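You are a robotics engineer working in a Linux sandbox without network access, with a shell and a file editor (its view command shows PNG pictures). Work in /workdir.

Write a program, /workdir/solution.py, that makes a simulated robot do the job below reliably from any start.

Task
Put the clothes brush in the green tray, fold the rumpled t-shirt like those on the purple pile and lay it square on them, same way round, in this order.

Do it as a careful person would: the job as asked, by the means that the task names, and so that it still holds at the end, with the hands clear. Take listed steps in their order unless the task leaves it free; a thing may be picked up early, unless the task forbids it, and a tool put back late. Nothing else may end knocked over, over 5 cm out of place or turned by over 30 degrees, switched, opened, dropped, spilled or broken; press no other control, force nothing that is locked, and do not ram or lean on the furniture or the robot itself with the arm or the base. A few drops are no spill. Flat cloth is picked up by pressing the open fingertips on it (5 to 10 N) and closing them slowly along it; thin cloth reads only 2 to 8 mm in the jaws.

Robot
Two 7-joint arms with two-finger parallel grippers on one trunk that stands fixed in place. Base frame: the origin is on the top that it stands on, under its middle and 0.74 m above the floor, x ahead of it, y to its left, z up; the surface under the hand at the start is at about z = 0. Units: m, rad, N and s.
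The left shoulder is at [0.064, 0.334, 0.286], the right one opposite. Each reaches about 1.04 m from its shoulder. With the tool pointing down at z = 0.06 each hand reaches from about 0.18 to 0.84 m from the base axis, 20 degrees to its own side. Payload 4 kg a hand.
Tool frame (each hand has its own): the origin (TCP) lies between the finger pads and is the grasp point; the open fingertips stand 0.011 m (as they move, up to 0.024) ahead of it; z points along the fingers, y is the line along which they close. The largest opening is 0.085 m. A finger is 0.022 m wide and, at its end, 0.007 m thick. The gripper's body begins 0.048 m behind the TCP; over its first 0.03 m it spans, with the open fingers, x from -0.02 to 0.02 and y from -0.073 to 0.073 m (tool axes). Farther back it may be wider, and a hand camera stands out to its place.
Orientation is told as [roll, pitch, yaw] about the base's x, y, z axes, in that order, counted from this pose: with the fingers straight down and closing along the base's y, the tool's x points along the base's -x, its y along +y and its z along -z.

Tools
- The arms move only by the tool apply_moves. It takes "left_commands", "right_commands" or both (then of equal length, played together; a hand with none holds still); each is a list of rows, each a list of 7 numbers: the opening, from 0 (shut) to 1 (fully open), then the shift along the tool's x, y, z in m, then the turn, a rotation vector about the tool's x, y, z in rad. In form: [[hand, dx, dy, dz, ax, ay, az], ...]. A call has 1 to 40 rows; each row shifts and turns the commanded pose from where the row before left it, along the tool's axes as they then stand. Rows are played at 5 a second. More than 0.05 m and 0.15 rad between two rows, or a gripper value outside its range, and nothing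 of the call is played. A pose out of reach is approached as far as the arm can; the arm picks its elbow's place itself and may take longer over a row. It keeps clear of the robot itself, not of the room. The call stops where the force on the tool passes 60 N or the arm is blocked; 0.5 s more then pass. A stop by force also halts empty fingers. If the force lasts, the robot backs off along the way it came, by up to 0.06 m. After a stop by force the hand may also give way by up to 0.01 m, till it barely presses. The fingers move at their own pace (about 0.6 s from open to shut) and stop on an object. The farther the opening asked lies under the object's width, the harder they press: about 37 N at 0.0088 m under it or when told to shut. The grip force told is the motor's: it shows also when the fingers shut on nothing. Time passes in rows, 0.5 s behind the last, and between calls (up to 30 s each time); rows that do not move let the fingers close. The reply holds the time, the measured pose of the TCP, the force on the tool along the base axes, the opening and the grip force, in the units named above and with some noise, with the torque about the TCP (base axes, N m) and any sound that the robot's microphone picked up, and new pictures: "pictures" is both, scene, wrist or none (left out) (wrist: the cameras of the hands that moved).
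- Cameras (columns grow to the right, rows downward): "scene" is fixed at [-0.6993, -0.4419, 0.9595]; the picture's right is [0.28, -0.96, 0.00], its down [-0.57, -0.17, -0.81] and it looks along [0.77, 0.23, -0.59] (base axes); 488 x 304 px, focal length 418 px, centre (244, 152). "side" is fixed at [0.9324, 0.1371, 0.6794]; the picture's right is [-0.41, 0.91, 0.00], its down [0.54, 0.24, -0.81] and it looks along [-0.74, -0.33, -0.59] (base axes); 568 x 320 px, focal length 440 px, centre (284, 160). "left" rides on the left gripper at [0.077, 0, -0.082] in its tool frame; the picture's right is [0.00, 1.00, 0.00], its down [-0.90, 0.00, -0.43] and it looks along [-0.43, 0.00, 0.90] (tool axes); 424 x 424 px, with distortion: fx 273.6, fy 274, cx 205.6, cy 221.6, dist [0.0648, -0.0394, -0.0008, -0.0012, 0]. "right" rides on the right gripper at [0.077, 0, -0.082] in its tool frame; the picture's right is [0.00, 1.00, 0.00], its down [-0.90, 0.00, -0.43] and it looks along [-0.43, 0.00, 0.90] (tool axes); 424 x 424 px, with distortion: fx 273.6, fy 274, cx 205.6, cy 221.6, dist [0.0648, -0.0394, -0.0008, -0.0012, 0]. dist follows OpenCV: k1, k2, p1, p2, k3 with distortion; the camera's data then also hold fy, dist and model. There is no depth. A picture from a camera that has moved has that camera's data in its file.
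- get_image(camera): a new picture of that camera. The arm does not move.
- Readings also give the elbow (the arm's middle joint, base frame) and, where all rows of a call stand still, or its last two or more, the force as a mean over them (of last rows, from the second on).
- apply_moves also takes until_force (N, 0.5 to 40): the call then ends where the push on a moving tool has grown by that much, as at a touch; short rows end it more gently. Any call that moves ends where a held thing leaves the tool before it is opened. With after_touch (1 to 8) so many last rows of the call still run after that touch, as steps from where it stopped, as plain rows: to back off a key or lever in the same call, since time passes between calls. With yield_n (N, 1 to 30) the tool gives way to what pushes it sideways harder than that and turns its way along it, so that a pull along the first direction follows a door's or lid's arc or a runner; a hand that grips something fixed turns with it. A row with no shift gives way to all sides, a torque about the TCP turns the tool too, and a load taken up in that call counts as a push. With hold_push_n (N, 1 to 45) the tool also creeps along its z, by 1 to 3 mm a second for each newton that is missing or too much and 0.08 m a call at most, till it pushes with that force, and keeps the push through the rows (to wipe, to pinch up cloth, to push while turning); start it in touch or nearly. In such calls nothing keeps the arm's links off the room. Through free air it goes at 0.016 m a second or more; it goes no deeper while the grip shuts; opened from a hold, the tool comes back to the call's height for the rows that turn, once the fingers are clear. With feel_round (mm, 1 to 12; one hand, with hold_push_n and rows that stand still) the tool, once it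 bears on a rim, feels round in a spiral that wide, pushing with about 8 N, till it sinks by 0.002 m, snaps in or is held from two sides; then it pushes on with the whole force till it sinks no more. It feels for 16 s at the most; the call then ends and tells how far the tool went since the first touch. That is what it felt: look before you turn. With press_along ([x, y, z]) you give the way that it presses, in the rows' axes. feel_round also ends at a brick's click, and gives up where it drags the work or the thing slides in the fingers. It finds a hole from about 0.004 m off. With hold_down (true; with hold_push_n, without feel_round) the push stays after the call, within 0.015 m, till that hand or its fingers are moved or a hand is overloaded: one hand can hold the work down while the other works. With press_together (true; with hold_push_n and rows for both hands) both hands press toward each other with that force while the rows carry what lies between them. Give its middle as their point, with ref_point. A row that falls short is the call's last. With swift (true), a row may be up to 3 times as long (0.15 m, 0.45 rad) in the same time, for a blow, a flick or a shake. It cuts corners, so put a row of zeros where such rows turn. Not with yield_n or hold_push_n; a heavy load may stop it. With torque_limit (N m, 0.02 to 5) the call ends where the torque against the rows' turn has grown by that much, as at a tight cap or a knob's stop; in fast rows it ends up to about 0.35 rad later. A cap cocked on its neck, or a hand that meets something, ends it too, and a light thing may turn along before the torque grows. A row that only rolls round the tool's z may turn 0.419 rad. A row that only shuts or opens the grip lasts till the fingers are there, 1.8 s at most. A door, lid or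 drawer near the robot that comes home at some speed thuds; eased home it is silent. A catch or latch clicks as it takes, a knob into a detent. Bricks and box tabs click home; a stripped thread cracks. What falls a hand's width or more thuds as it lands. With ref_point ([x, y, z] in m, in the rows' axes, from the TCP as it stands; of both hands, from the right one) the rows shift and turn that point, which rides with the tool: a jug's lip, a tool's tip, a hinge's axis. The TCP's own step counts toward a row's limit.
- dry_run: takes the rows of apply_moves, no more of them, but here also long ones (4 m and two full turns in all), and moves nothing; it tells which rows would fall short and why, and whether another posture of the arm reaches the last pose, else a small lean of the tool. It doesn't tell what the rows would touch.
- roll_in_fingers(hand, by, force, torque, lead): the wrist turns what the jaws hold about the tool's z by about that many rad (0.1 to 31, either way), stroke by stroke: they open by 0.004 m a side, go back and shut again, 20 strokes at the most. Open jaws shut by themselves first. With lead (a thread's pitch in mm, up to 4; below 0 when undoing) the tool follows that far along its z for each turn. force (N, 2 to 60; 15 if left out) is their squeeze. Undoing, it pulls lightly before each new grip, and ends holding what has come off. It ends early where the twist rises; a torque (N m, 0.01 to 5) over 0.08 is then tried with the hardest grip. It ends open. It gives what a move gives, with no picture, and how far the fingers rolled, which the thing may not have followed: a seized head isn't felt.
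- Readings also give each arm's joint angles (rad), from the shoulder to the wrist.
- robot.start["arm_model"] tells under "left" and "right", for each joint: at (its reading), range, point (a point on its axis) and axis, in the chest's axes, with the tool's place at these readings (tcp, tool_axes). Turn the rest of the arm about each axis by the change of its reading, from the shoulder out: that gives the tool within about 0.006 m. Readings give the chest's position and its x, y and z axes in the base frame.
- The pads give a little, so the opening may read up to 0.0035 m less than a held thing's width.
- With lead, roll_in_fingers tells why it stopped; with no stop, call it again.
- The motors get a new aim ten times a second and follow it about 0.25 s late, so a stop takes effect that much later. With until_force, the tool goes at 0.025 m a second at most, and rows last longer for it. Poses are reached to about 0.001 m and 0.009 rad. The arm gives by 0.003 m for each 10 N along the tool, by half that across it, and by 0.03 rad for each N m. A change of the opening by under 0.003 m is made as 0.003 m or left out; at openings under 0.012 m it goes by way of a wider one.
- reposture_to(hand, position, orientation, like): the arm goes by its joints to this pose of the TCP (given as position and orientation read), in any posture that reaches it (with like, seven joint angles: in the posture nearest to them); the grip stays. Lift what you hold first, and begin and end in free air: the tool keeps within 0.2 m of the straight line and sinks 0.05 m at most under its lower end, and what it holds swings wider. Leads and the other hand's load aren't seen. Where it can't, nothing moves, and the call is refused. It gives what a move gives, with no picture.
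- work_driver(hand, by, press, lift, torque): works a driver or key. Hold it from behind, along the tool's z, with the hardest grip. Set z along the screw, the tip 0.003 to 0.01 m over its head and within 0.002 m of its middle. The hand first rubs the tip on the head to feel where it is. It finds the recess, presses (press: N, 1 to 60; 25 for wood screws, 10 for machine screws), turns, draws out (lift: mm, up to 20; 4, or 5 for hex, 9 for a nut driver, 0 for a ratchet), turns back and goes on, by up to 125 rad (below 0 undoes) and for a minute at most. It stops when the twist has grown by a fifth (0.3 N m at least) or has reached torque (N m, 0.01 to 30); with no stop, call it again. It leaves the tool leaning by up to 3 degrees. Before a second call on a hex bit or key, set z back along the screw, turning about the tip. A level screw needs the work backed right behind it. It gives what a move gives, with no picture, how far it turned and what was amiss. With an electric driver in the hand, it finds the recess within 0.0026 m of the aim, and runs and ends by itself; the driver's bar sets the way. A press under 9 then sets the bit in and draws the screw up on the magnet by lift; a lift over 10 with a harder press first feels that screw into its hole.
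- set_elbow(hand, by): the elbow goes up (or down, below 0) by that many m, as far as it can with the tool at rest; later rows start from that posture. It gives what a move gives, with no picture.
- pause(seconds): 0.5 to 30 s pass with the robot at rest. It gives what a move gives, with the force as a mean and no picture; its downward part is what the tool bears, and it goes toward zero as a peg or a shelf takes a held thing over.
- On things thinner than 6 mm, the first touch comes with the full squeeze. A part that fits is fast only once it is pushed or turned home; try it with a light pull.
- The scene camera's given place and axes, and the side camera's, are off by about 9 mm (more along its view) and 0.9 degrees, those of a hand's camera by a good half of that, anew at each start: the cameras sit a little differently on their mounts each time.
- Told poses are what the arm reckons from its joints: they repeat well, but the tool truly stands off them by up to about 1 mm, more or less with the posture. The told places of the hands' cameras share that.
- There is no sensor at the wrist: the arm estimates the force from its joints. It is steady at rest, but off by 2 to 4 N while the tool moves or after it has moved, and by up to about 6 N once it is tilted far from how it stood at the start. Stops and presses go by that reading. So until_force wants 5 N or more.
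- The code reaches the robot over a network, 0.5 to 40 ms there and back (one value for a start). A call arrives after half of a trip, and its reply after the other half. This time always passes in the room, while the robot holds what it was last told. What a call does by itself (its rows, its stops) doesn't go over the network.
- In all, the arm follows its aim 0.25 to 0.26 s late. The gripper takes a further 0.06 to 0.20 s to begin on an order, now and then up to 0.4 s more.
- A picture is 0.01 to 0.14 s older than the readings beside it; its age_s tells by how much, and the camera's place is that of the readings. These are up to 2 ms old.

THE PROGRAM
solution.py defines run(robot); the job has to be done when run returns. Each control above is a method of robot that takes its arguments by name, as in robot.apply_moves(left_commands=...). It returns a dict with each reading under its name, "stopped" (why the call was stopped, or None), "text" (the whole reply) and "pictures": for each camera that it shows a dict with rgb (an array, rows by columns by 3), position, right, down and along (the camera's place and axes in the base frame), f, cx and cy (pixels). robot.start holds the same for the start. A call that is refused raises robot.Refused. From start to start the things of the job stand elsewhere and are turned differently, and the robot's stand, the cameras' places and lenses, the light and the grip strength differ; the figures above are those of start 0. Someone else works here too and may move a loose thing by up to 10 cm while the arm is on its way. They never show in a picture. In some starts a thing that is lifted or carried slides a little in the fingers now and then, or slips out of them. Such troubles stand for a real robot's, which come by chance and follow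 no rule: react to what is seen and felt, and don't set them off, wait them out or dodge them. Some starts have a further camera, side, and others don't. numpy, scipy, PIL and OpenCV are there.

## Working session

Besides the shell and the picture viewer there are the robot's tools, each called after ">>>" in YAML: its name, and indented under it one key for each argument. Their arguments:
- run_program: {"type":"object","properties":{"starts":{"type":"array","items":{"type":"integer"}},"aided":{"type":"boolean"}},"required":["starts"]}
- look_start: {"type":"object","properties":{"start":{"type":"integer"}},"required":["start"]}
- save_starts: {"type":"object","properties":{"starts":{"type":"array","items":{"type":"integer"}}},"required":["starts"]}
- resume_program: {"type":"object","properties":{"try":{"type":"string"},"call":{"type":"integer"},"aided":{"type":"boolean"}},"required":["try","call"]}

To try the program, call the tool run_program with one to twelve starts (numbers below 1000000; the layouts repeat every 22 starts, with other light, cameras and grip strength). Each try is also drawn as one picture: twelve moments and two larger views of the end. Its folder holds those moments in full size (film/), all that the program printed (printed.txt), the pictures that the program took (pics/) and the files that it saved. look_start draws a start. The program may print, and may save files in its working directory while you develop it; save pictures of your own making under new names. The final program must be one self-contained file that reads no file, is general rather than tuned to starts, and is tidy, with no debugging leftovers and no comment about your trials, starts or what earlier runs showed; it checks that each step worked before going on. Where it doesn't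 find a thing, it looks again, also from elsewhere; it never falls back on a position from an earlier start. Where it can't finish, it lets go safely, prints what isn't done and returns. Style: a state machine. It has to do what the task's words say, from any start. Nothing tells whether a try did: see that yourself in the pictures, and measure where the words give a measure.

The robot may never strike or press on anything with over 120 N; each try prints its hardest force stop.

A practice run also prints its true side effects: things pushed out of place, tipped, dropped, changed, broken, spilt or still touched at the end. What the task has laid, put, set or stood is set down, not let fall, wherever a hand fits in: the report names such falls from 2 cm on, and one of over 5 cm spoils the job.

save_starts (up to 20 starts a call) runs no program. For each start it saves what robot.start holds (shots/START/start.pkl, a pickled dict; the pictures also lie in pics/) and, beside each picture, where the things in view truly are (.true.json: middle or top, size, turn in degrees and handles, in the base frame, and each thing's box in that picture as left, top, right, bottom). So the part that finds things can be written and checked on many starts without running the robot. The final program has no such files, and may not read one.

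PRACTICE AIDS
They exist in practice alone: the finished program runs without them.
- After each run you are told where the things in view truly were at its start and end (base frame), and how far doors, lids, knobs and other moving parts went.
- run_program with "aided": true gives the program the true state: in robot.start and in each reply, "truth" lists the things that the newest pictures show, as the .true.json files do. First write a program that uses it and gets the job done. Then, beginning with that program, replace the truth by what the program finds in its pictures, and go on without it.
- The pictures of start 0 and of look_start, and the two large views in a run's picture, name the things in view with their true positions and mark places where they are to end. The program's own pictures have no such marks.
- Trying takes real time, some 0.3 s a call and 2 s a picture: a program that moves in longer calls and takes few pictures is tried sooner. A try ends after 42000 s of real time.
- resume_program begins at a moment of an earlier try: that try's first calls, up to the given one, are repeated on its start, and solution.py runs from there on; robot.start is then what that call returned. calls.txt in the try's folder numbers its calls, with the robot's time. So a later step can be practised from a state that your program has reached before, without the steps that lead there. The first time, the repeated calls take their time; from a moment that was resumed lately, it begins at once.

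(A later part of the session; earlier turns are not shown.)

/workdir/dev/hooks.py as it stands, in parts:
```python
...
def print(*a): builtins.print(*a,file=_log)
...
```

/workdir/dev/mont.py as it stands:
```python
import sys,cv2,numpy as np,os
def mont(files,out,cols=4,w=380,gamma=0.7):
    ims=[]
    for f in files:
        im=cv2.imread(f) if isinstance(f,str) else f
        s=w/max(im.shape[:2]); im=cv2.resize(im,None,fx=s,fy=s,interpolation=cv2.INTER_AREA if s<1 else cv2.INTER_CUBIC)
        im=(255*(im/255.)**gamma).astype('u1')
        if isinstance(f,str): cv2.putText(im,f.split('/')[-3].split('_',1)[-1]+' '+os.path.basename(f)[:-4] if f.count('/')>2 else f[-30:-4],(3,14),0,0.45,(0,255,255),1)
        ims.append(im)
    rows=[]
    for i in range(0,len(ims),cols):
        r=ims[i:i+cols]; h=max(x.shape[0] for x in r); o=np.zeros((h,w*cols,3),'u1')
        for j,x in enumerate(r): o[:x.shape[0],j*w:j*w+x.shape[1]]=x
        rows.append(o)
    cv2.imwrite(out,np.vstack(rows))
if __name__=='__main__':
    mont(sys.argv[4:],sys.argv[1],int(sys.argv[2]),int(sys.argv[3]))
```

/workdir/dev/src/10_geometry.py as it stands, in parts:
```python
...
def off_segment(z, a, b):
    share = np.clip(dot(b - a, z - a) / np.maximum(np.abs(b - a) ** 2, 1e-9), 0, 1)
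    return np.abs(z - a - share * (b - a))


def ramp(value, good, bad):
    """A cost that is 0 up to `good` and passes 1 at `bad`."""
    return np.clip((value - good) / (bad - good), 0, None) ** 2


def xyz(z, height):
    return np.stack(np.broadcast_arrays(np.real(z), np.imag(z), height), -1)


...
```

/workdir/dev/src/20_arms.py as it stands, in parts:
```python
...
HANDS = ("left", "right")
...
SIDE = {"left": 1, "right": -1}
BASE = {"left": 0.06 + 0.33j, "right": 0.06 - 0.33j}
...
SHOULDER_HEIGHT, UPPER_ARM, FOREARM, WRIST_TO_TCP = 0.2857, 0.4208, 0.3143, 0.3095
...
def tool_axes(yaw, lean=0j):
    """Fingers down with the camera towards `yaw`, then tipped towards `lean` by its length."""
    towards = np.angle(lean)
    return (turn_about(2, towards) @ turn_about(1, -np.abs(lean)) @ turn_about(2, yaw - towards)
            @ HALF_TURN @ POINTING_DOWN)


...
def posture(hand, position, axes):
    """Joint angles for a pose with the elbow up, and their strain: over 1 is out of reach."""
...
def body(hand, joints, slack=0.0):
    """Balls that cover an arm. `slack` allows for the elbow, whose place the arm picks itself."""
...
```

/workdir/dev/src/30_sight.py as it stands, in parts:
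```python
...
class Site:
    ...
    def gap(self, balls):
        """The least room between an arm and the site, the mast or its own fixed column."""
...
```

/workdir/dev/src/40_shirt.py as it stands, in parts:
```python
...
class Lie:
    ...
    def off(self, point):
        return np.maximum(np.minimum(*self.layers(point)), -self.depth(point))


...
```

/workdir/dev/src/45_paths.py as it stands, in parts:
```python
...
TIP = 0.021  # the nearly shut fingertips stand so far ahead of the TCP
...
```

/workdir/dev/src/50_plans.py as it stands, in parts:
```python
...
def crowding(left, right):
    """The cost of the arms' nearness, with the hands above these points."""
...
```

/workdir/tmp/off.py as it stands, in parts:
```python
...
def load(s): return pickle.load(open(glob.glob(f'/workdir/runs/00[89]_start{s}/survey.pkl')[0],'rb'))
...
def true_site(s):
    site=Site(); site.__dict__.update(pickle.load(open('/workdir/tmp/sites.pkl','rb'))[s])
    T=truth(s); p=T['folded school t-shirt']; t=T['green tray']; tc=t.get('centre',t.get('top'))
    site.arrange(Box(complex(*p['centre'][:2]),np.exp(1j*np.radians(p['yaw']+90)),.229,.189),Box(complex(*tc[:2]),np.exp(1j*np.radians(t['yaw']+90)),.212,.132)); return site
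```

View /workdir/tmp/a.png

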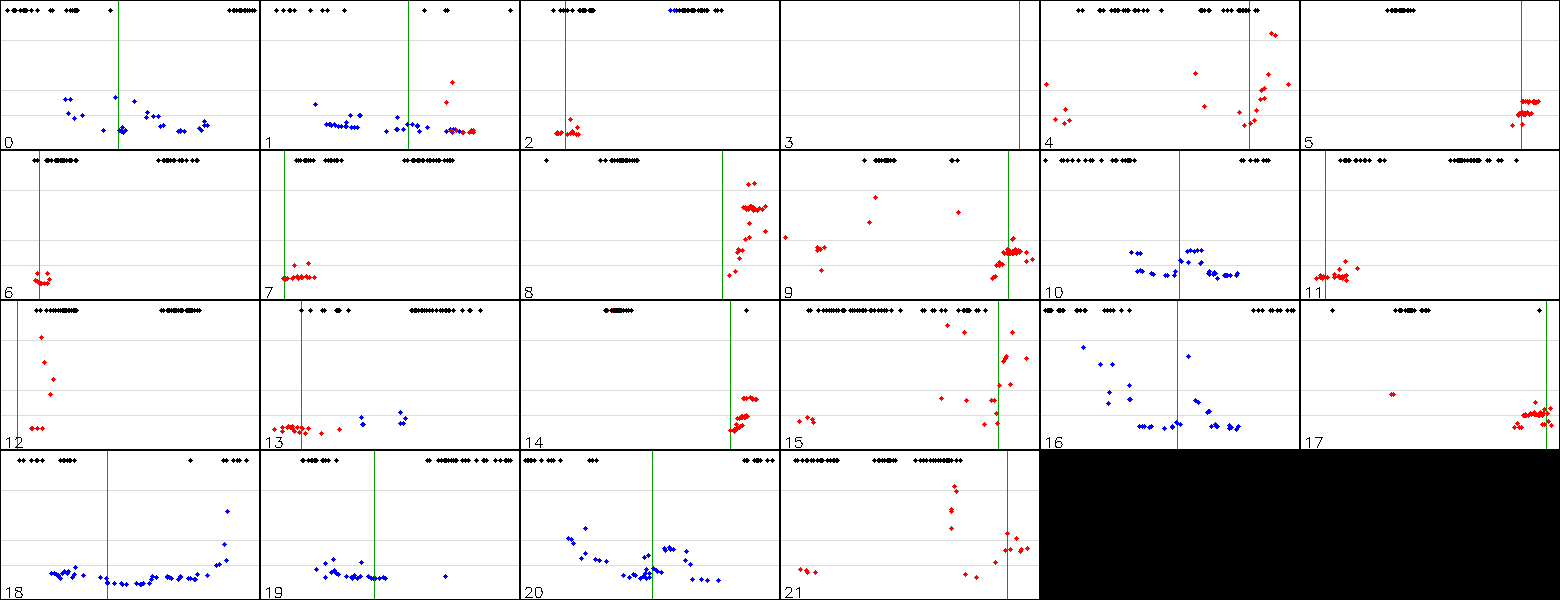

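```bash
cd /workdir; cat > tmp/t_T4.py <<'E'
exec(open('/workdir/tmp/off.py').read())
D={}
for k in 'ab': D.update(pickle.load(open('/workdir/tmp/T2_%s.pkl'%k,'rb')))
sites={s:true_site(s) for s in D}
def close_work(middle,line,splays,q):
    wrists=[middle+line*(SIDE[h]*CHEST_SPAN/2-WRIST_TO_TCP*np.sin(sp)) for h,sp in zip(HANDS,splays)]
    left,right=wrists
    apart=np.minimum(off_segment(left,BASE["right"],right),off_segment(right,BASE["left"],left))
    cost=crowding(left,right)//9*9+ramp(apart,q[0],q[1])
    for h,w in zip(HANDS,wrists):
        r=np.abs(w-BASE[h]); cost=cost+ramp(r,q[2],q[3])+ramp(r,q[4],q[5])+ramp(off_segment(0,BASE[h],w),q[6],q[7])
    return cost
SP=np.array([(a,b) for a in np.arange(-6,2)*.13 for b in np.arange(-1,7)*.13 if b-a>0.3]).T[:,:,None]
def rough(site,c,u,q):
    pile=site.pile; out=[]
    for way in(1,-1):
        there=np.max([close_work(pile.centre+e*pile.along,1j*way*pile.along,SP,q) for e in(-.09,.15)],0)+q[8]*(SP**2).sum(0)
        out.append((there+close_work(c,1j*way*u,SP,q)).min(0))
    return np.min(out,0)
def score(q,show=False):
    e=0;n=0
    for s,R in D.items():
        if not R: continue
        c,u,cost=(np.array([r[k] for r in R]) for k in range(3)); r=rough(sites[s],c,u,q)
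        f=lambda v:np.minimum(v,14)
        e+=np.abs(f(r)-f(cost)).sum(); n+=len(r)
        if show: o=np.argsort(r); print(s,'best rough',r[o[[0,4,9]]],'true of top10',np.minimum(cost[o[:10]],20).round(0),'good but rated>8:',((cost<6)&(r>8)).sum())
    return e/n
q=np.array([.25,.19,.62,.70,.22,.14,.2,.13,3.]); best=score(q); print(best); rng=np.random.default_rng(0)
for i in range(700):
    t=q+rng.normal(size=9)*np.array([.015]*8+[.3])*(rng.random(9)<.4); v=score(t)
    if v<best: q,best=t,v
print(q,best); score(q,True)
E
python3 tmp/t_T4.py
```

```text
2.5788520004053765
[0.273 0.184 0.643 0.702 0.192 0.191 0.351 0.046 1.334] 2.170991173406222
0 best rough [5.412 5.42  5.476] true of top10 [2. 2. 2. 2. 2. 2. 5. 3. 8. 5.] good but rated>8: 6
1 best rough [0.95  1.053 1.201] true of top10 [2. 5. 2. 2. 3. 2. 2. 3. 3. 3.] good but rated>8: 9
2 best rough [2.685 5.032 5.28 ] true of top10 [ 2.  2.  1.  2.  2.  1. 20. 20. 20. 20.] good but rated>8: 6
4 best rough [16.468 16.485 16.663] true of top10 [ 4. 20. 20.  4.  6.  4. 11. 11. 20. 20.] good but rated>8: 7
5 best rough [7.643 7.666 7.727] true of top10 [8. 8. 8. 8. 8. 8. 8. 8. 8. 8.] good but rated>8: 3
6 best rough [2.023 3.507 7.026] true of top10 [ 2.  2.  2.  2.  2.  2.  1.  2.  3. 20.] good but rated>8: 2
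7 best rough [2.809 3.447 5.031] true of top10 [2. 2. 2. 3. 2. 3. 3. 3. 3. 3.] good but rated>8: 1
8 best rough [27.657 27.726 27.842] true of top10 [12. 16. 17. 16. 17. 16. 16. 16. 16. 16.] good but rated>8: 2
9 best rough [2.52  2.55  2.646] true of top10 [ 4. 11.  6.  6.  8.  8.  8.  8.  8.  8.] good but rated>8: 0
10 best rough [8.886 8.9   8.922] true of top10 [ 3.  4.  4.  3. 20.  8.  8.  3.  3.  3.] good but rated>8: 27
11 best rough [1.992 2.494 3.754] true of top10 [3. 2. 3. 3. 3. 3. 3. 3. 2. 3.] good but rated>8: 2
12 best rough [2.112 6.254 9.803] true of top10 [ 2.  3.  2.  3. 20. 16. 20. 20.  9. 12.] good but rated>8: 0
13 best rough [1.846 2.242 4.251] true of top10 [3. 2. 3. 3. 2. 3. 3. 3. 2. 3.] good but rated>8: 3
14 best rough [23.249 23.327 23.371] true of top10 [ 8.  8.  9.  9.  8.  8. 20.  8.  8.  8.] good but rated>8: 25
15 best rough [7.827 7.83  7.907] true of top10 [ 4.  4. 20.  5. 20. 20. 20.  4. 20. 16.] good but rated>8: 3
16 best rough [7.885 7.894 7.913] true of top10 [ 2.  3.  3.  3.  3.  3.  3.  4. 17.  3.] good but rated>8: 13
17 best rough [2.109 2.131 2.174] true of top10 [ 3. 20.  6.  3.  3.  4.  3.  6.  6.  5.] good but rated>8: 0
18 best rough [6.131 6.133 6.136] true of top10 [1. 1. 2. 3. 1. 1. 2. 1. 2. 3.] good but rated>8: 20
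19 best rough [1.121 1.207 2.434] true of top10 [2. 3. 2. 2. 2. 2. 3. 3. 2. 2.] good but rated>8: 5
20 best rough [4.897 4.901 4.913] true of top10 [3. 3. 3. 2. 3. 3. 3. 4. 3. 4.] good but rated>8: 1
21 best rough [8.779 8.787 8.799] true of top10 [ 4.  4.  4.  4. 20. 20. 20. 20. 20. 20.] good but rated>8: 7
```

```bash
cd /workdir; cat > tmp/t_T5.py <<'E'
exec(open('/workdir/tmp/off.py').read())
np.set_printoptions(precision=2)
D={}
for k in 'ab': D.update(pickle.load(open('/workdir/tmp/T2_%s.pkl'%k,'rb')))
for s,lo,hi in((8,15,18),(5,7,9),(12,21,99),(2,21,99)):
    site=true_site(s); c,u,cost,*sp=[r for r in D[s] if lo<r[2]<hi and (s<9 and s!=2 or -2.1<np.angle(r[1])<-1.5)][0]; print('layout',s,np.round(c,2),'%.0f'%np.degrees(np.angle(u)),cost,np.round(sp,2))
    for hand in HANDS:
      pt=c+SIDE[hand]*.05j*-u
      for flip in (0,np.pi):
        sp=np.arange(-1,8)*.13*(1 if hand=='right' else -1); yaw=np.angle(-u)+np.pi/2+flip; A=tool_axes(yaw+0*sp,sp*np.exp(1j*(yaw-flip))); P=xyz(pt,0.002+(TIP*np.cos(sp)+.022*abs(np.sin(sp)))/2)-TIP/2*A[:,:,2]
        j,st=posture(hand,P,A); print(' ',hand,int(flip),'strain',st,'gap',(100*site.gap(body(hand,j,0.04))).round(0), 'j',j[6])
E
python3 tmp/t_T5.py
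```

```text
layout 8 (0.29+0.15j) 166 16.84297178367615 [-1.   -0.39 -0.14  0.26  0.66]
  left 0 strain [0.51 0.89 0.94 0.53 0.2  0.05 0.02 0.   0.  ] gap [ 5.  5.  5.  5.  5.  4.  3.  1. -1.] j [ 0.18  0.78  0.    2.36 -1.13  0.65 -0.01]
  left 3 strain [0.33 0.89 0.97 1.29 1.63 1.92 2.17 2.09 1.96] gap [5. 5. 5. 5. 5. 5. 4. 4. 3.] j [ 0.18  0.78  0.    2.36 -1.13  0.65  3.13]
  right 0 strain [0.   0.   0.01 0.71 2.42 4.48 5.35 5.37 5.81] gap [5. 5. 5. 5. 5. 5. 4. 4. 3.] j [ 0.95  0.78  0.    2.36  2.77  0.64 -3.14]
  right 3 strain [1.52 1.37 1.1  1.1  2.3  2.88 3.15 3.52 4.26] gap [ 5.  5.  5.  5.  5.  4.  3.  1. -1.] j [0.95 0.78 0.   2.36 2.77 0.64 0.  ]
layout 5 (0.36+0.15j) 138 7.866391379356384 [-1.   -0.39 -0.39  0.26  0.52]
  left 0 strain [0.15 0.07 0.   0.   0.   0.   0.   0.   0.  ] gap [ 5.  5.  5.  5.  3.  2.  2.  1. -1.] j [ 0.    0.88  0.    1.8  -0.55  1.01 -0.4 ]
  left 3 strain [0.15 0.07 0.05 0.26 0.5  0.69 0.85 0.97 1.06] gap [5. 5. 5. 5. 5. 5. 4. 4. 3.] j [ 0.    0.88  0.    1.8  -0.55  1.01  2.75]
  right 0 strain [0.   0.   0.   0.36 1.5  4.12 5.09 5.39 5.13] gap [5. 5. 5. 5. 5. 4. 3. 1. 0.] j [ 1.15  0.78  0.    2.25 -2.77  0.55  3.08]
  right 3 strain [1.57 1.45 1.23 1.08 1.5  2.91 3.15 3.29 3.31] gap [ 5.  5.  5.  3.  2.  0. -1. -3. -3.] j [ 1.15  0.78  0.    2.25 -2.77  0.55 -0.07]
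layout 12 (0.28-0.41j) -97 50.0 [0 0 0 0 0]
  left 0 strain [5.33 3.19 1.76 0.88 0.39 0.16 0.07 0.05 0.08] gap [ 5.  5.  5.  4.  2.  1. -1. -2. -4.] j [-1.61  1.35 -0.    0.55  0.69  1.25  1.43]
  left 3 strain [5.33 3.19 1.76 0.88 0.39 0.16 0.07 0.05 0.08] gap [ 5.  5.  5.  4.  2.  1. -1. -2. -4.] j [-1.61  1.35 -0.    0.55  0.69  1.25 -1.71]
  right 0 strain [6.53 2.4  1.81 1.88 1.93 1.97 1.99 2.01 2.01] gap [5. 5. 5. 5. 5. 5. 4. 4. 3.] j [-0.23  0.89 -0.    1.78 -0.07  1.12  3.09]
  right 3 strain [8.07 0.88 0.03 0.   0.   0.   0.   0.   0.  ] gap [ 5.  5.  5.  5.  5.  4.  3.  1. -1.] j [-0.23  0.89 -0.    1.78 -0.07  1.12 -0.05]
layout 2 (0.4-0.4j) -100 50.0 [0 0 0 0 0]
  left 0 strain [11.83  6.98  3.58  1.44  0.34  0.    0.    0.    0.01] gap [ 5.  5.  5.  5.  5.  4.  3.  1. -1.] j [-1.42  1.29 -0.    0.71  0.73  1.03  1.55]
  left 3 strain [11.82  6.97  3.58  1.44  0.34  0.    0.    0.    0.01] gap [5. 5. 5. 5. 5. 5. 4. 3. 2.] j [-1.42  1.29 -0.    0.71  0.73  1.03 -1.59]
  right 0 strain [2.71 2.19 2.2  2.2  2.2  2.2  2.2  2.2  2.26] gap [5. 5. 5. 5. 5. 5. 4. 4. 2.] j [-0.19  1.06 -0.    1.28 -0.    1.45  3.14]
  right 3 strain [0.54 0.   0.   0.   0.   0.   0.   0.   0.05] gap [ 5.  5.  5.  5.  3.  2.  0. -0. -1.] j [-0.19  1.06 -0.    1.28 -0.    1.45 -0.  ]
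```

```bash
cd /workdir && wc -l dev/src/*.py && cat dev/src/10_geometry.py dev/src/20_arms.py
```

```text
  167 dev/src/10_geometry.py
  271 dev/src/20_arms.py
  307 dev/src/30_sight.py
  214 dev/src/40_shirt.py
  113 dev/src/45_paths.py
   34 dev/src/48_brush.py
  287 dev/src/50_plans.py
  421 dev/src/60_job.py
 1814 total
"""Put the clothes brush in the green tray, then fold the t-shirt and lay it on its pile.

Points and directions on the table are complex numbers, x + iy in the base frame.
The job itself is the state machine `Job` at the end of this file.
"""
from dataclasses import dataclass, replace

import cv2
import numpy as np
from scipy import ndimage
from scipy.spatial.transform import Rotation, Slerp


class Setback(Exception):
    """A step did not work out; the job lets go, looks again and carries on."""


# ----------------------------------------------------------------------------- plane geometry

CELL = 0.004
CORNER = -0.5 - 1.1j
GRID = CORNER + CELL * (np.arange(400)[:, None] + 1j * np.arange(550))


def unit(z):
    return z / np.maximum(np.abs(z), 1e-9)


def dot(a, b):
    return (np.conj(a) * b).real


def cross(a, b):
    """Positive where b points to the left of a."""
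    return (np.conj(a) * b).imag


def mirror(z, point, along):
    return point + along ** 2 * np.conj(z - point)


def off_segment(z, a, b):
    share = np.clip(dot(b - a, z - a) / np.maximum(np.abs(b - a) ** 2, 1e-9), 0, 1)
    return np.abs(z - a - share * (b - a))


def ramp(value, good, bad):
    """A cost that is 0 up to `good` and passes 1 at `bad`."""
    return np.clip((value - good) / (bad - good), 0, None) ** 2


def xyz(z, height):
    return np.stack(np.broadcast_arrays(np.real(z), np.imag(z), height), -1)


def flat(position):
    return position[..., 0] + 1j * position[..., 1]


def cell(z):
    index = (np.asarray(z) - CORNER) / CELL + (0.5 + 0.5j)
    return (np.clip(index.real, 0, GRID.shape[0] - 1).astype(int),
            np.clip(index.imag, 0, GRID.shape[1] - 1).astype(int))


def at(field, z):
    return field[cell(z)]


def between_cells(field, z):
    index = (z - CORNER) / CELL
    return ndimage.map_coordinates(field, [index.real, index.imag], order=1, mode="nearest")


def outside(mask):
    """Signed distance to the mask's edge, negative within it."""
    def depth(region):
        steps = cv2.distanceTransform(region.astype(np.uint8), cv2.DIST_L2, cv2.DIST_MASK_PRECISE)
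        return np.clip(steps - 0.5, 0, 500) * CELL
    return depth(~mask) - depth(mask)


def drawn(polygon):
    """The cells whose centres lie in the polygon."""
    index = (polygon - CORNER) / CELL
    low = np.maximum(np.floor([index.real.min(), index.imag.min()]), 0).astype(int)
    high = np.maximum(np.ceil([index.real.max(), index.imag.max()]) + 1, 0).astype(int)
    window = slice(low[0], high[0]), slice(low[1], high[1])
    spokes = polygon[:, None, None] - GRID[window]
    mask = np.zeros(GRID.shape, bool)
    mask[window] = np.abs(np.angle(np.roll(spokes, -1, 0) * np.conj(spokes)).sum(0)) > np.pi
    return mask


def opened(mask, radius):
    return outside(outside(mask) < -radius) < radius


def closed(mask, radius):
    return ~opened(~mask, radius)


def area(mask):
    return mask.sum() * CELL ** 2


def patches(mask, least):
    """The connected parts of a mask that have at least this area, largest first."""
    labels, _ = ndimage.label(mask)
    sizes = np.bincount(labels.ravel())[1:] * CELL ** 2
    return [labels == k + 1 for k in np.argsort(-sizes) if sizes[k] >= least]


def border(mask):
    contours, _ = cv2.findContours(mask.astype(np.uint8), cv2.RETR_EXTERNAL, cv2.CHAIN_APPROX_NONE)
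    contour = max(contours, key=len)[:, 0]
    return GRID[contour[:, 1], contour[:, 0]]


def hull(points):
    """The convex hull, anticlockwise."""
    return points[cv2.convexHull(np.float32(xyz(points, 0)[:, :2]), returnPoints=False)[:, 0]]


def spaced(polygon, count):
    """So many points, evenly spread round a closed polygon."""
    ring = np.append(polygon, polygon[0])
    way = np.append(0, np.cumsum(np.abs(np.diff(ring))))
    return np.interp(np.arange(count) * way[-1] / count, way, ring)


@dataclass
class Box:
    """A rectangle on the table; `along` is the unit direction of its length."""
    centre: complex
    along: complex
    length: float
    width: float

    @classmethod
    def around(cls, mask):
        centre, size, degrees = cv2.minAreaRect(np.float32(xyz(GRID[mask], 0)[:, :2]))
        along = np.exp(1j * np.radians(degrees + (0 if size[0] > size[1] else 90)))
        return cls(complex(*centre), along, max(size) + CELL / 2, min(size) + CELL / 2)

    def corners(self, margin=0.0):
        ends, sides = np.array([1, 1, -1, -1]), np.array([-1j, 1j, 1j, -1j])
        return self.centre + self.along * (ends * (self.length / 2 + margin) + sides * (self.width / 2 + margin))

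    def mask(self, margin=0.0):
        return drawn(self.corners(margin))


def minimise(cost, guesses, spread, keep=6, rounds=16, trials=48):
    """Refine the best guesses (rows of parameters) by a shrinking random search."""
    rng = np.random.default_rng(0)
    best = guesses[np.argsort(cost(guesses))[:keep]]
    for scale in np.geomspace(1, 0.06, rounds):
        steps = rng.normal(size=(len(best), trials, len(spread))) * scale * np.asarray(spread)
        steps[:, 0] = 0
        tried = best[:, None] + steps
        costs = cost(tried.reshape(-1, len(spread))).reshape(len(best), trials)
        best = tried[np.arange(len(best)), costs.argmin(1)]
    costs = costs.min(1)
    return best[costs.argmin()], costs.min()


# ----------------------------------------------------------------------------- the arms

HANDS = ("left", "right")
OTHER = {"left": "right", "right": "left"}
SIDE = {"left": 1, "right": -1}
BASE = {"left": 0.06 + 0.33j, "right": 0.06 - 0.33j}
JOINT_SIGNS = {"left": np.array([-1, 1, 1, 1, 1, 1, 1]), "right": np.array([1, 1, -1, 1, -1, 1, -1])}
SHOULDER_HEIGHT, UPPER_ARM, FOREARM, WRIST_TO_TCP = 0.2857, 0.4208, 0.3143, 0.3095
FULL_OPENING, FINGER_WIDTH = 0.085, 0.022
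CAMERA_IN_TOOL = np.array([0.077, 0, -0.082])
CAMERA_PITCH = 0.446
HALF_TURN = np.diag([-1.0, -1, 1])
POINTING_DOWN = np.diag([-1.0, 1, -1])
# Balls that cover the wrist, the gripper and its camera (tool frame), and the mast: x, y, z, radius.
HAND_BALLS = np.array([[0, 0, -0.24, 0.048], [0, 0, -0.17, 0.045], [-0.01, 0, -0.11, 0.046],
                       [0.055, 0.022, -0.155, 0.025], [0.055, -0.022, -0.155, 0.025], [0.08, 0, -0.095, 0.027],
                       [0, 0.04, -0.06, 0.03], [0, -0.04, -0.06, 0.03],
                       [0, 0.025, 0.005, 0.014], [0, -0.025, 0.005, 0.014]])
FINGER_BALLS = 2  # the last ones
MAST_BALLS = np.linspace([0, 0, 0.02, 0.052], [-0.15, 0, 0.9, 0.035], 14)


def turn_about(axis, angle):
    """Rotation matrices about x (0), y (1) or z (2)."""
    matrix = np.zeros(np.shape(angle) + (3, 3))
    i, j = (axis + 1) % 3, (axis + 2) % 3
    matrix[..., axis, axis] = 1
    matrix[..., i, i] = matrix[..., j, j] = np.cos(angle)
    matrix[..., j, i] = np.sin(angle)
    matrix[..., i, j] = -np.sin(angle)
    return matrix


def tool_axes(yaw, lean=0j):
    """Fingers down with the camera towards `yaw`, then tipped towards `lean` by its length."""
    towards = np.angle(lean)
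    return (turn_about(2, towards) @ turn_about(1, -np.abs(lean)) @ turn_about(2, yaw - towards)
            @ HALF_TURN @ POINTING_DOWN)


def angles_between(axes, other_axes):
    return np.arccos(np.clip(((axes * other_axes).sum((-1, -2)) - 1) / 2, -1, 1))


def forward(hand, joints):
    """Elbow, wrist, TCP and tool axes at these joint angles."""
    q = np.moveaxis(joints, -1, 0)
    axes = turn_about(2, q[0]) @ turn_about(1, q[1])
    elbow = xyz(BASE[hand], SHOULDER_HEIGHT) + UPPER_ARM * axes[..., 2]
    axes = axes @ turn_about(2, q[2]) @ turn_about(1, q[3])
    wrist = elbow + FOREARM * axes[..., 2]
    axes = axes @ turn_about(2, q[4]) @ turn_about(1, q[5]) @ turn_about(2, q[6]) @ HALF_TURN
    return elbow, wrist, wrist + WRIST_TO_TCP * axes[..., 2], axes


def posture(hand, position, axes):
    """Joint angles for a pose with the elbow up, and their strain: over 1 is out of reach."""
    wrist = position - WRIST_TO_TCP * axes[..., 2] - xyz(BASE[hand], SHOULDER_HEIGHT)
    reach = np.linalg.norm(wrist, axis=-1)
    swing = np.angle(flat(wrist))
    bend = np.arccos(np.clip((reach ** 2 - UPPER_ARM ** 2 - FOREARM ** 2) / (2 * UPPER_ARM * FOREARM), -1, 1))
    lift = (np.arctan2(np.abs(flat(wrist)), wrist[..., 2])
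            - np.arctan2(FOREARM * np.sin(bend), UPPER_ARM + FOREARM * np.cos(bend)))
    rest = turn_about(1, -lift - bend) @ turn_about(2, -swing) @ axes @ HALF_TURN
    twist = np.arctan2(rest[..., 1, 2], rest[..., 0, 2])
    nod = np.arccos(np.clip(rest[..., 2, 2], -1, 1))
    roll = np.arctan2(rest[..., 2, 1], -rest[..., 2, 0])
    strain = (ramp(reach, 0.70, 0.729) + ramp(reach, 0.29, 0.255) + ramp(np.abs(flat(wrist)), 0.1, 0.04)
              + ramp(np.abs(swing), 1.9, 2.6) + ramp(np.abs(twist), 1.0, 2.0) + ramp(nod, 1.78, 1.98)
              + ramp(nod, 0.45, 0.15) + ramp(np.abs(roll), 2.1, 2.8) + ramp(lift, -0.15, -0.6))
    return np.stack([swing, lift, 0 * swing, bend, twist, nod, roll], -1), strain


def lean_table():
    """The outward lean of the tool that an arm needs, by distance and height in centimetres."""
    distance, height, lean = np.meshgrid(np.arange(56) / 50, np.arange(41) / 50, np.linspace(-0.9, 1.5, 41),
                                         indexing="ij")
    _, strain = posture("left", xyz(BASE["left"] + distance, height), tool_axes(0.0, lean + 0j))
    best = lean[0, 0][(lean ** 2 + 2 * strain).argmin(-1)]
    return ndimage.gaussian_filter(best, 0.8, mode="nearest")


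LEAN_TABLE = lean_table()


def easy_lean(hand, point, height):
    outward = point - BASE[hand]
    return unit(outward) * ndimage.map_coordinates(LEAN_TABLE, [np.abs(outward) * 50, height * 50], order=1,
                                                   mode="nearest")


def through(keys, steps):
    """Rows that run evenly from each key row to the next, in so many steps for each."""
    keys = np.array(keys, float)
    return np.vstack([keys[:1]] + [np.linspace(a, b, n + 1)[1:] for a, b, n in zip(keys[:-1], keys[1:], steps)])


def body(hand, joints, slack=0.0):
    """Balls that cover an arm. `slack` allows for the elbow, whose place the arm picks itself."""
    elbow, wrist, tcp, axes = forward(hand, joints)
    shoulder = xyz(BASE[hand], SHOULDER_HEIGHT) + 0 * elbow
    play = slack * np.sin(joints[..., 3] / 2)
    links = [(shoulder * [1, 1, share], 0.05) for share in (0.1, 0.4, 0.7, 1)]
    links += [(shoulder + share * (elbow - shoulder), 0.052 + share * play) for share in (0.2, 0.4, 0.6, 0.8, 1)]
    links += [(wrist + share * (elbow - wrist), 0.05 + share * play) for share in (0.75, 0.5, 0.25, 0)]
    links += [(tcp + axes @ ball[:3], ball[3]) for ball in HAND_BALLS]
    return np.stack([np.concatenate([centre, (radius + 0 * play)[..., None]], -1) for centre, radius in links], -2)


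def gap_between(balls, other_balls):
    a, b = np.float32(balls[..., :, None, :]), np.float32(other_balls[..., None, :, :])
    squares = sum((a[..., k] - b[..., k]) ** 2 for k in range(3))
    return (np.sqrt(squares) - a[..., 3] - b[..., 3]).min((-1, -2))


def parked(hand):
    """A pose above the arm's own base, off to its side."""
    outward = np.exp(1j * SIDE[hand])
    return xyz(BASE[hand] + 0.3 * outward, 0.46), tool_axes(np.angle(outward), 0.35 * outward)


class Arms:
    """Plays paths of absolute poses, and keeps the arms off each other and off the site."""

    ELBOW_SLACK = 0.04

    def __init__(self, robot, site):
        self.robot, self.site, self.reply = robot, site, robot.start
        self.pose = {hand: self.measured(hand) for hand in HANDS}
        self.opening = {hand: self.width(hand) for hand in HANDS}

    def measured(self, hand):
        axes = Rotation.from_euler("xyz", self.reply[hand + "_orientation"]).as_matrix() @ POINTING_DOWN
        return np.array(self.reply[hand + "_position"]), axes

    def joints(self, hand):
        return np.array(self.reply[hand + "_joint angles"]) * JOINT_SIGNS[hand]

    def width(self, hand):
        return self.reply[hand + "_grip_width"]

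    def holds(self, hand):
        """Whether the fingers were told to shut and have something between them."""
        return self.opening[hand] < 0.027 and self.width(hand) > self.opening[hand] + 0.001

    def play(self, paths, opening=None, **options):
        """Follow {hand: (positions, axes)} with {hand: a width, or one for each row}; tell why it stopped."""
        count = len(next(iter(paths.values()))[0])
        for first in range(0, count, 40):
            commands = {}
            for hand, (positions, axes) in paths.items():
                widths = np.broadcast_to((opening or {}).get(hand, self.opening[hand]), count)
                rows = commands[hand + "_commands"] = []
                for k in range(first, min(first + 40, count)):
                    position, frame = self.pose[hand]
                    rows.append([min(float(widths[k]) / FULL_OPENING, 1.0),
                                 *(frame.T @ (positions[k] - position)).tolist(),
                                 *Rotation.from_matrix(frame.T @ axes[k]).as_rotvec().tolist()])
                    self.pose[hand], self.opening[hand] = (positions[k], axes[k]), widths[k]
            missed = self.send(commands, options)
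            if self.reply["stopped"]:
                return self.reply["stopped"]
            if missed > 0.025:
                return "a pose was out of reach"
        return None

    def send(self, commands, options):
        """Make one call, and return how far the hands ended from their aims."""
        try:
            self.reply = self.robot.apply_moves(**commands, **options)
        except self.robot.Refused as refusal:
            self.pose = {hand: self.measured(hand) for hand in HANDS}
            raise Setback(f"a move was refused ({refusal})") from refusal
        return self.note_misses()

    def note_misses(self):
        worst = 0.0
        for hand in HANDS:
            position, axes = self.measured(hand)
            missed = np.linalg.norm(position - self.pose[hand][0])
            if missed > 0.008 or angles_between(axes, self.pose[hand][1]) > 0.04 or self.reply["stopped"]:
                self.pose[hand] = position, axes
            worst = max(worst, missed)
        return worst

    def follow(self, paths, opening=None, **options):
        """Like play, but a stop is a setback."""
        stopped = self.play(paths, opening, **options)
        if stopped:
            raise Setback(stopped)

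    def straight(self, shifts, step=0.04, rows=1):
        """Paths that shift the hands by {hand: vector} without turning them."""
        rows = int(max([rows] + [np.ceil(np.linalg.norm(shift) / step) for shift in shifts.values()]))
        return {hand: (self.pose[hand][0] + np.arange(1, rows + 1)[:, None] / rows * np.asarray(shift),
                       [self.pose[hand][1]] * rows) for hand, shift in shifts.items()}

    def set_fingers(self, hands, width):
        self.follow(self.straight(dict.fromkeys(hands, np.zeros(3))), dict.fromkeys(hands, width))

    def trace(self, paths, step, **options):
        """Run from where the hands are through {hand: (positions, axes)}, by at most `step` a row."""
        swift = step > 0.045
        paths = {hand: [np.concatenate([[now], later]) for now, later in zip(self.pose[hand], path)]
                 for hand, path in paths.items()}
        effort = np.max([np.hypot(np.linalg.norm(np.diff(positions, axis=0), axis=1) / step,
                                  angles_between(axes[1:], axes[:-1]) / (0.25 if swift else 0.135))
                         for positions, axes in paths.values()], 0)
        effort = np.append(0, np.cumsum(effort + 1e-6))
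        moments = np.linspace(0, effort[-1], int(np.ceil(effort[-1])) + 1)[1:]
        self.follow({hand: (np.stack([np.interp(moments, effort, column) for column in positions.T], -1),
                            Slerp(effort, Rotation.from_matrix(axes))(moments).as_matrix())
                     for hand, (positions, axes) in paths.items()}, swift=swift, **options)

    def rise(self, hands, height=0.16):
        """Take the hands straight up to this height."""
        shifts = {hand: [0, 0, height - self.pose[hand][0][2]] for hand in hands
                  if self.pose[hand][0][2] < height - 0.01}
        if shifts:
            self.play(self.straight(shifts))

    def travel(self, goals, opening=FULL_OPENING):
        """Go through free air to {hand: (position, axes)}; a hand without a goal parks. Empty hands open."""
        rests = {hand: posture(hand, *parked(hand))[0] for hand in HANDS}
        ends = {hand: posture(hand, *goals[hand])[0] if hand in goals else rests[hand] for hand in HANDS}
        routes = []
        for first, second in OTHER.items():
            last = [(second, ends[second]), (first, ends[first])]
            routes += [last, [(first, rests[first])] + last, [(first, rests[first]), (second, rests[second])] + last]
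        room, route = max(((self.room_on_the_way(route), route) for route in routes),
                          key=lambda entry: min(entry[0], 0.03) - 0.002 * len(entry[1]))
        if room < 0:
            raise Setback("there is no free way for the arms")
        for hand, joints in route:
            self.swing(hand, joints)
        exact = {hand: ([position], [axes]) for hand, (position, axes) in goals.items()}
        if exact:
            self.follow(exact, {hand: opening for hand in goals if not self.holds(hand)})

    def room_on_the_way(self, route):
        """The least room that the arms have if their joints move evenly, one arm at a time."""
        joints, room = {hand: self.joints(hand) for hand in HANDS}, np.inf
        for hand, end in route:
            path, joints[hand] = np.linspace(joints[hand], end, 16), end
            balls = body(hand, path)
            gaps = np.min([gap_between(balls, body(OTHER[hand], joints[OTHER[hand]])), self.site.gap(balls),
                           forward(hand, path)[2][:, 2] - 0.07], 0)
            room = min(room, gaps[1:].min() - min(gaps[0] - 0.005, 0))
        return room

    def swing(self, hand, end):
        """Take one arm to a posture by its joints, in legs that are nearly straight."""
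        start = self.joints(hand)
        if np.abs(end - start).max() < 0.05:
            return
        way = forward(hand, np.linspace(start, end, 9))[2]
        bow = np.linalg.norm(way - np.linspace(way[0], way[-1], 9), axis=1).max()
        for joints in np.linspace(start, end, int(np.sqrt(bow / 0.14)) + 2)[1:]:
            position, axes = forward(hand, joints)[2:]
            try:
                self.reply = self.robot.reposture_to(
                    hand=hand, position=position.tolist(), like=(joints * JOINT_SIGNS[hand]).tolist(),
                    orientation=Rotation.from_matrix(axes @ POINTING_DOWN.T).as_euler("xyz").tolist())
            except self.robot.Refused:
                steps = int(np.abs(joints - self.joints(hand)).sum() / 0.1) + 2
                self.follow({hand: forward(hand, np.linspace(self.joints(hand), joints, steps)[1:])[2:]}, swift=True)
                continue
            self.pose[hand] = position, axes
            if self.note_misses() > 0.025 or self.reply["stopped"]:
                raise Setback(self.reply["stopped"] or "a posture was not reached")
```

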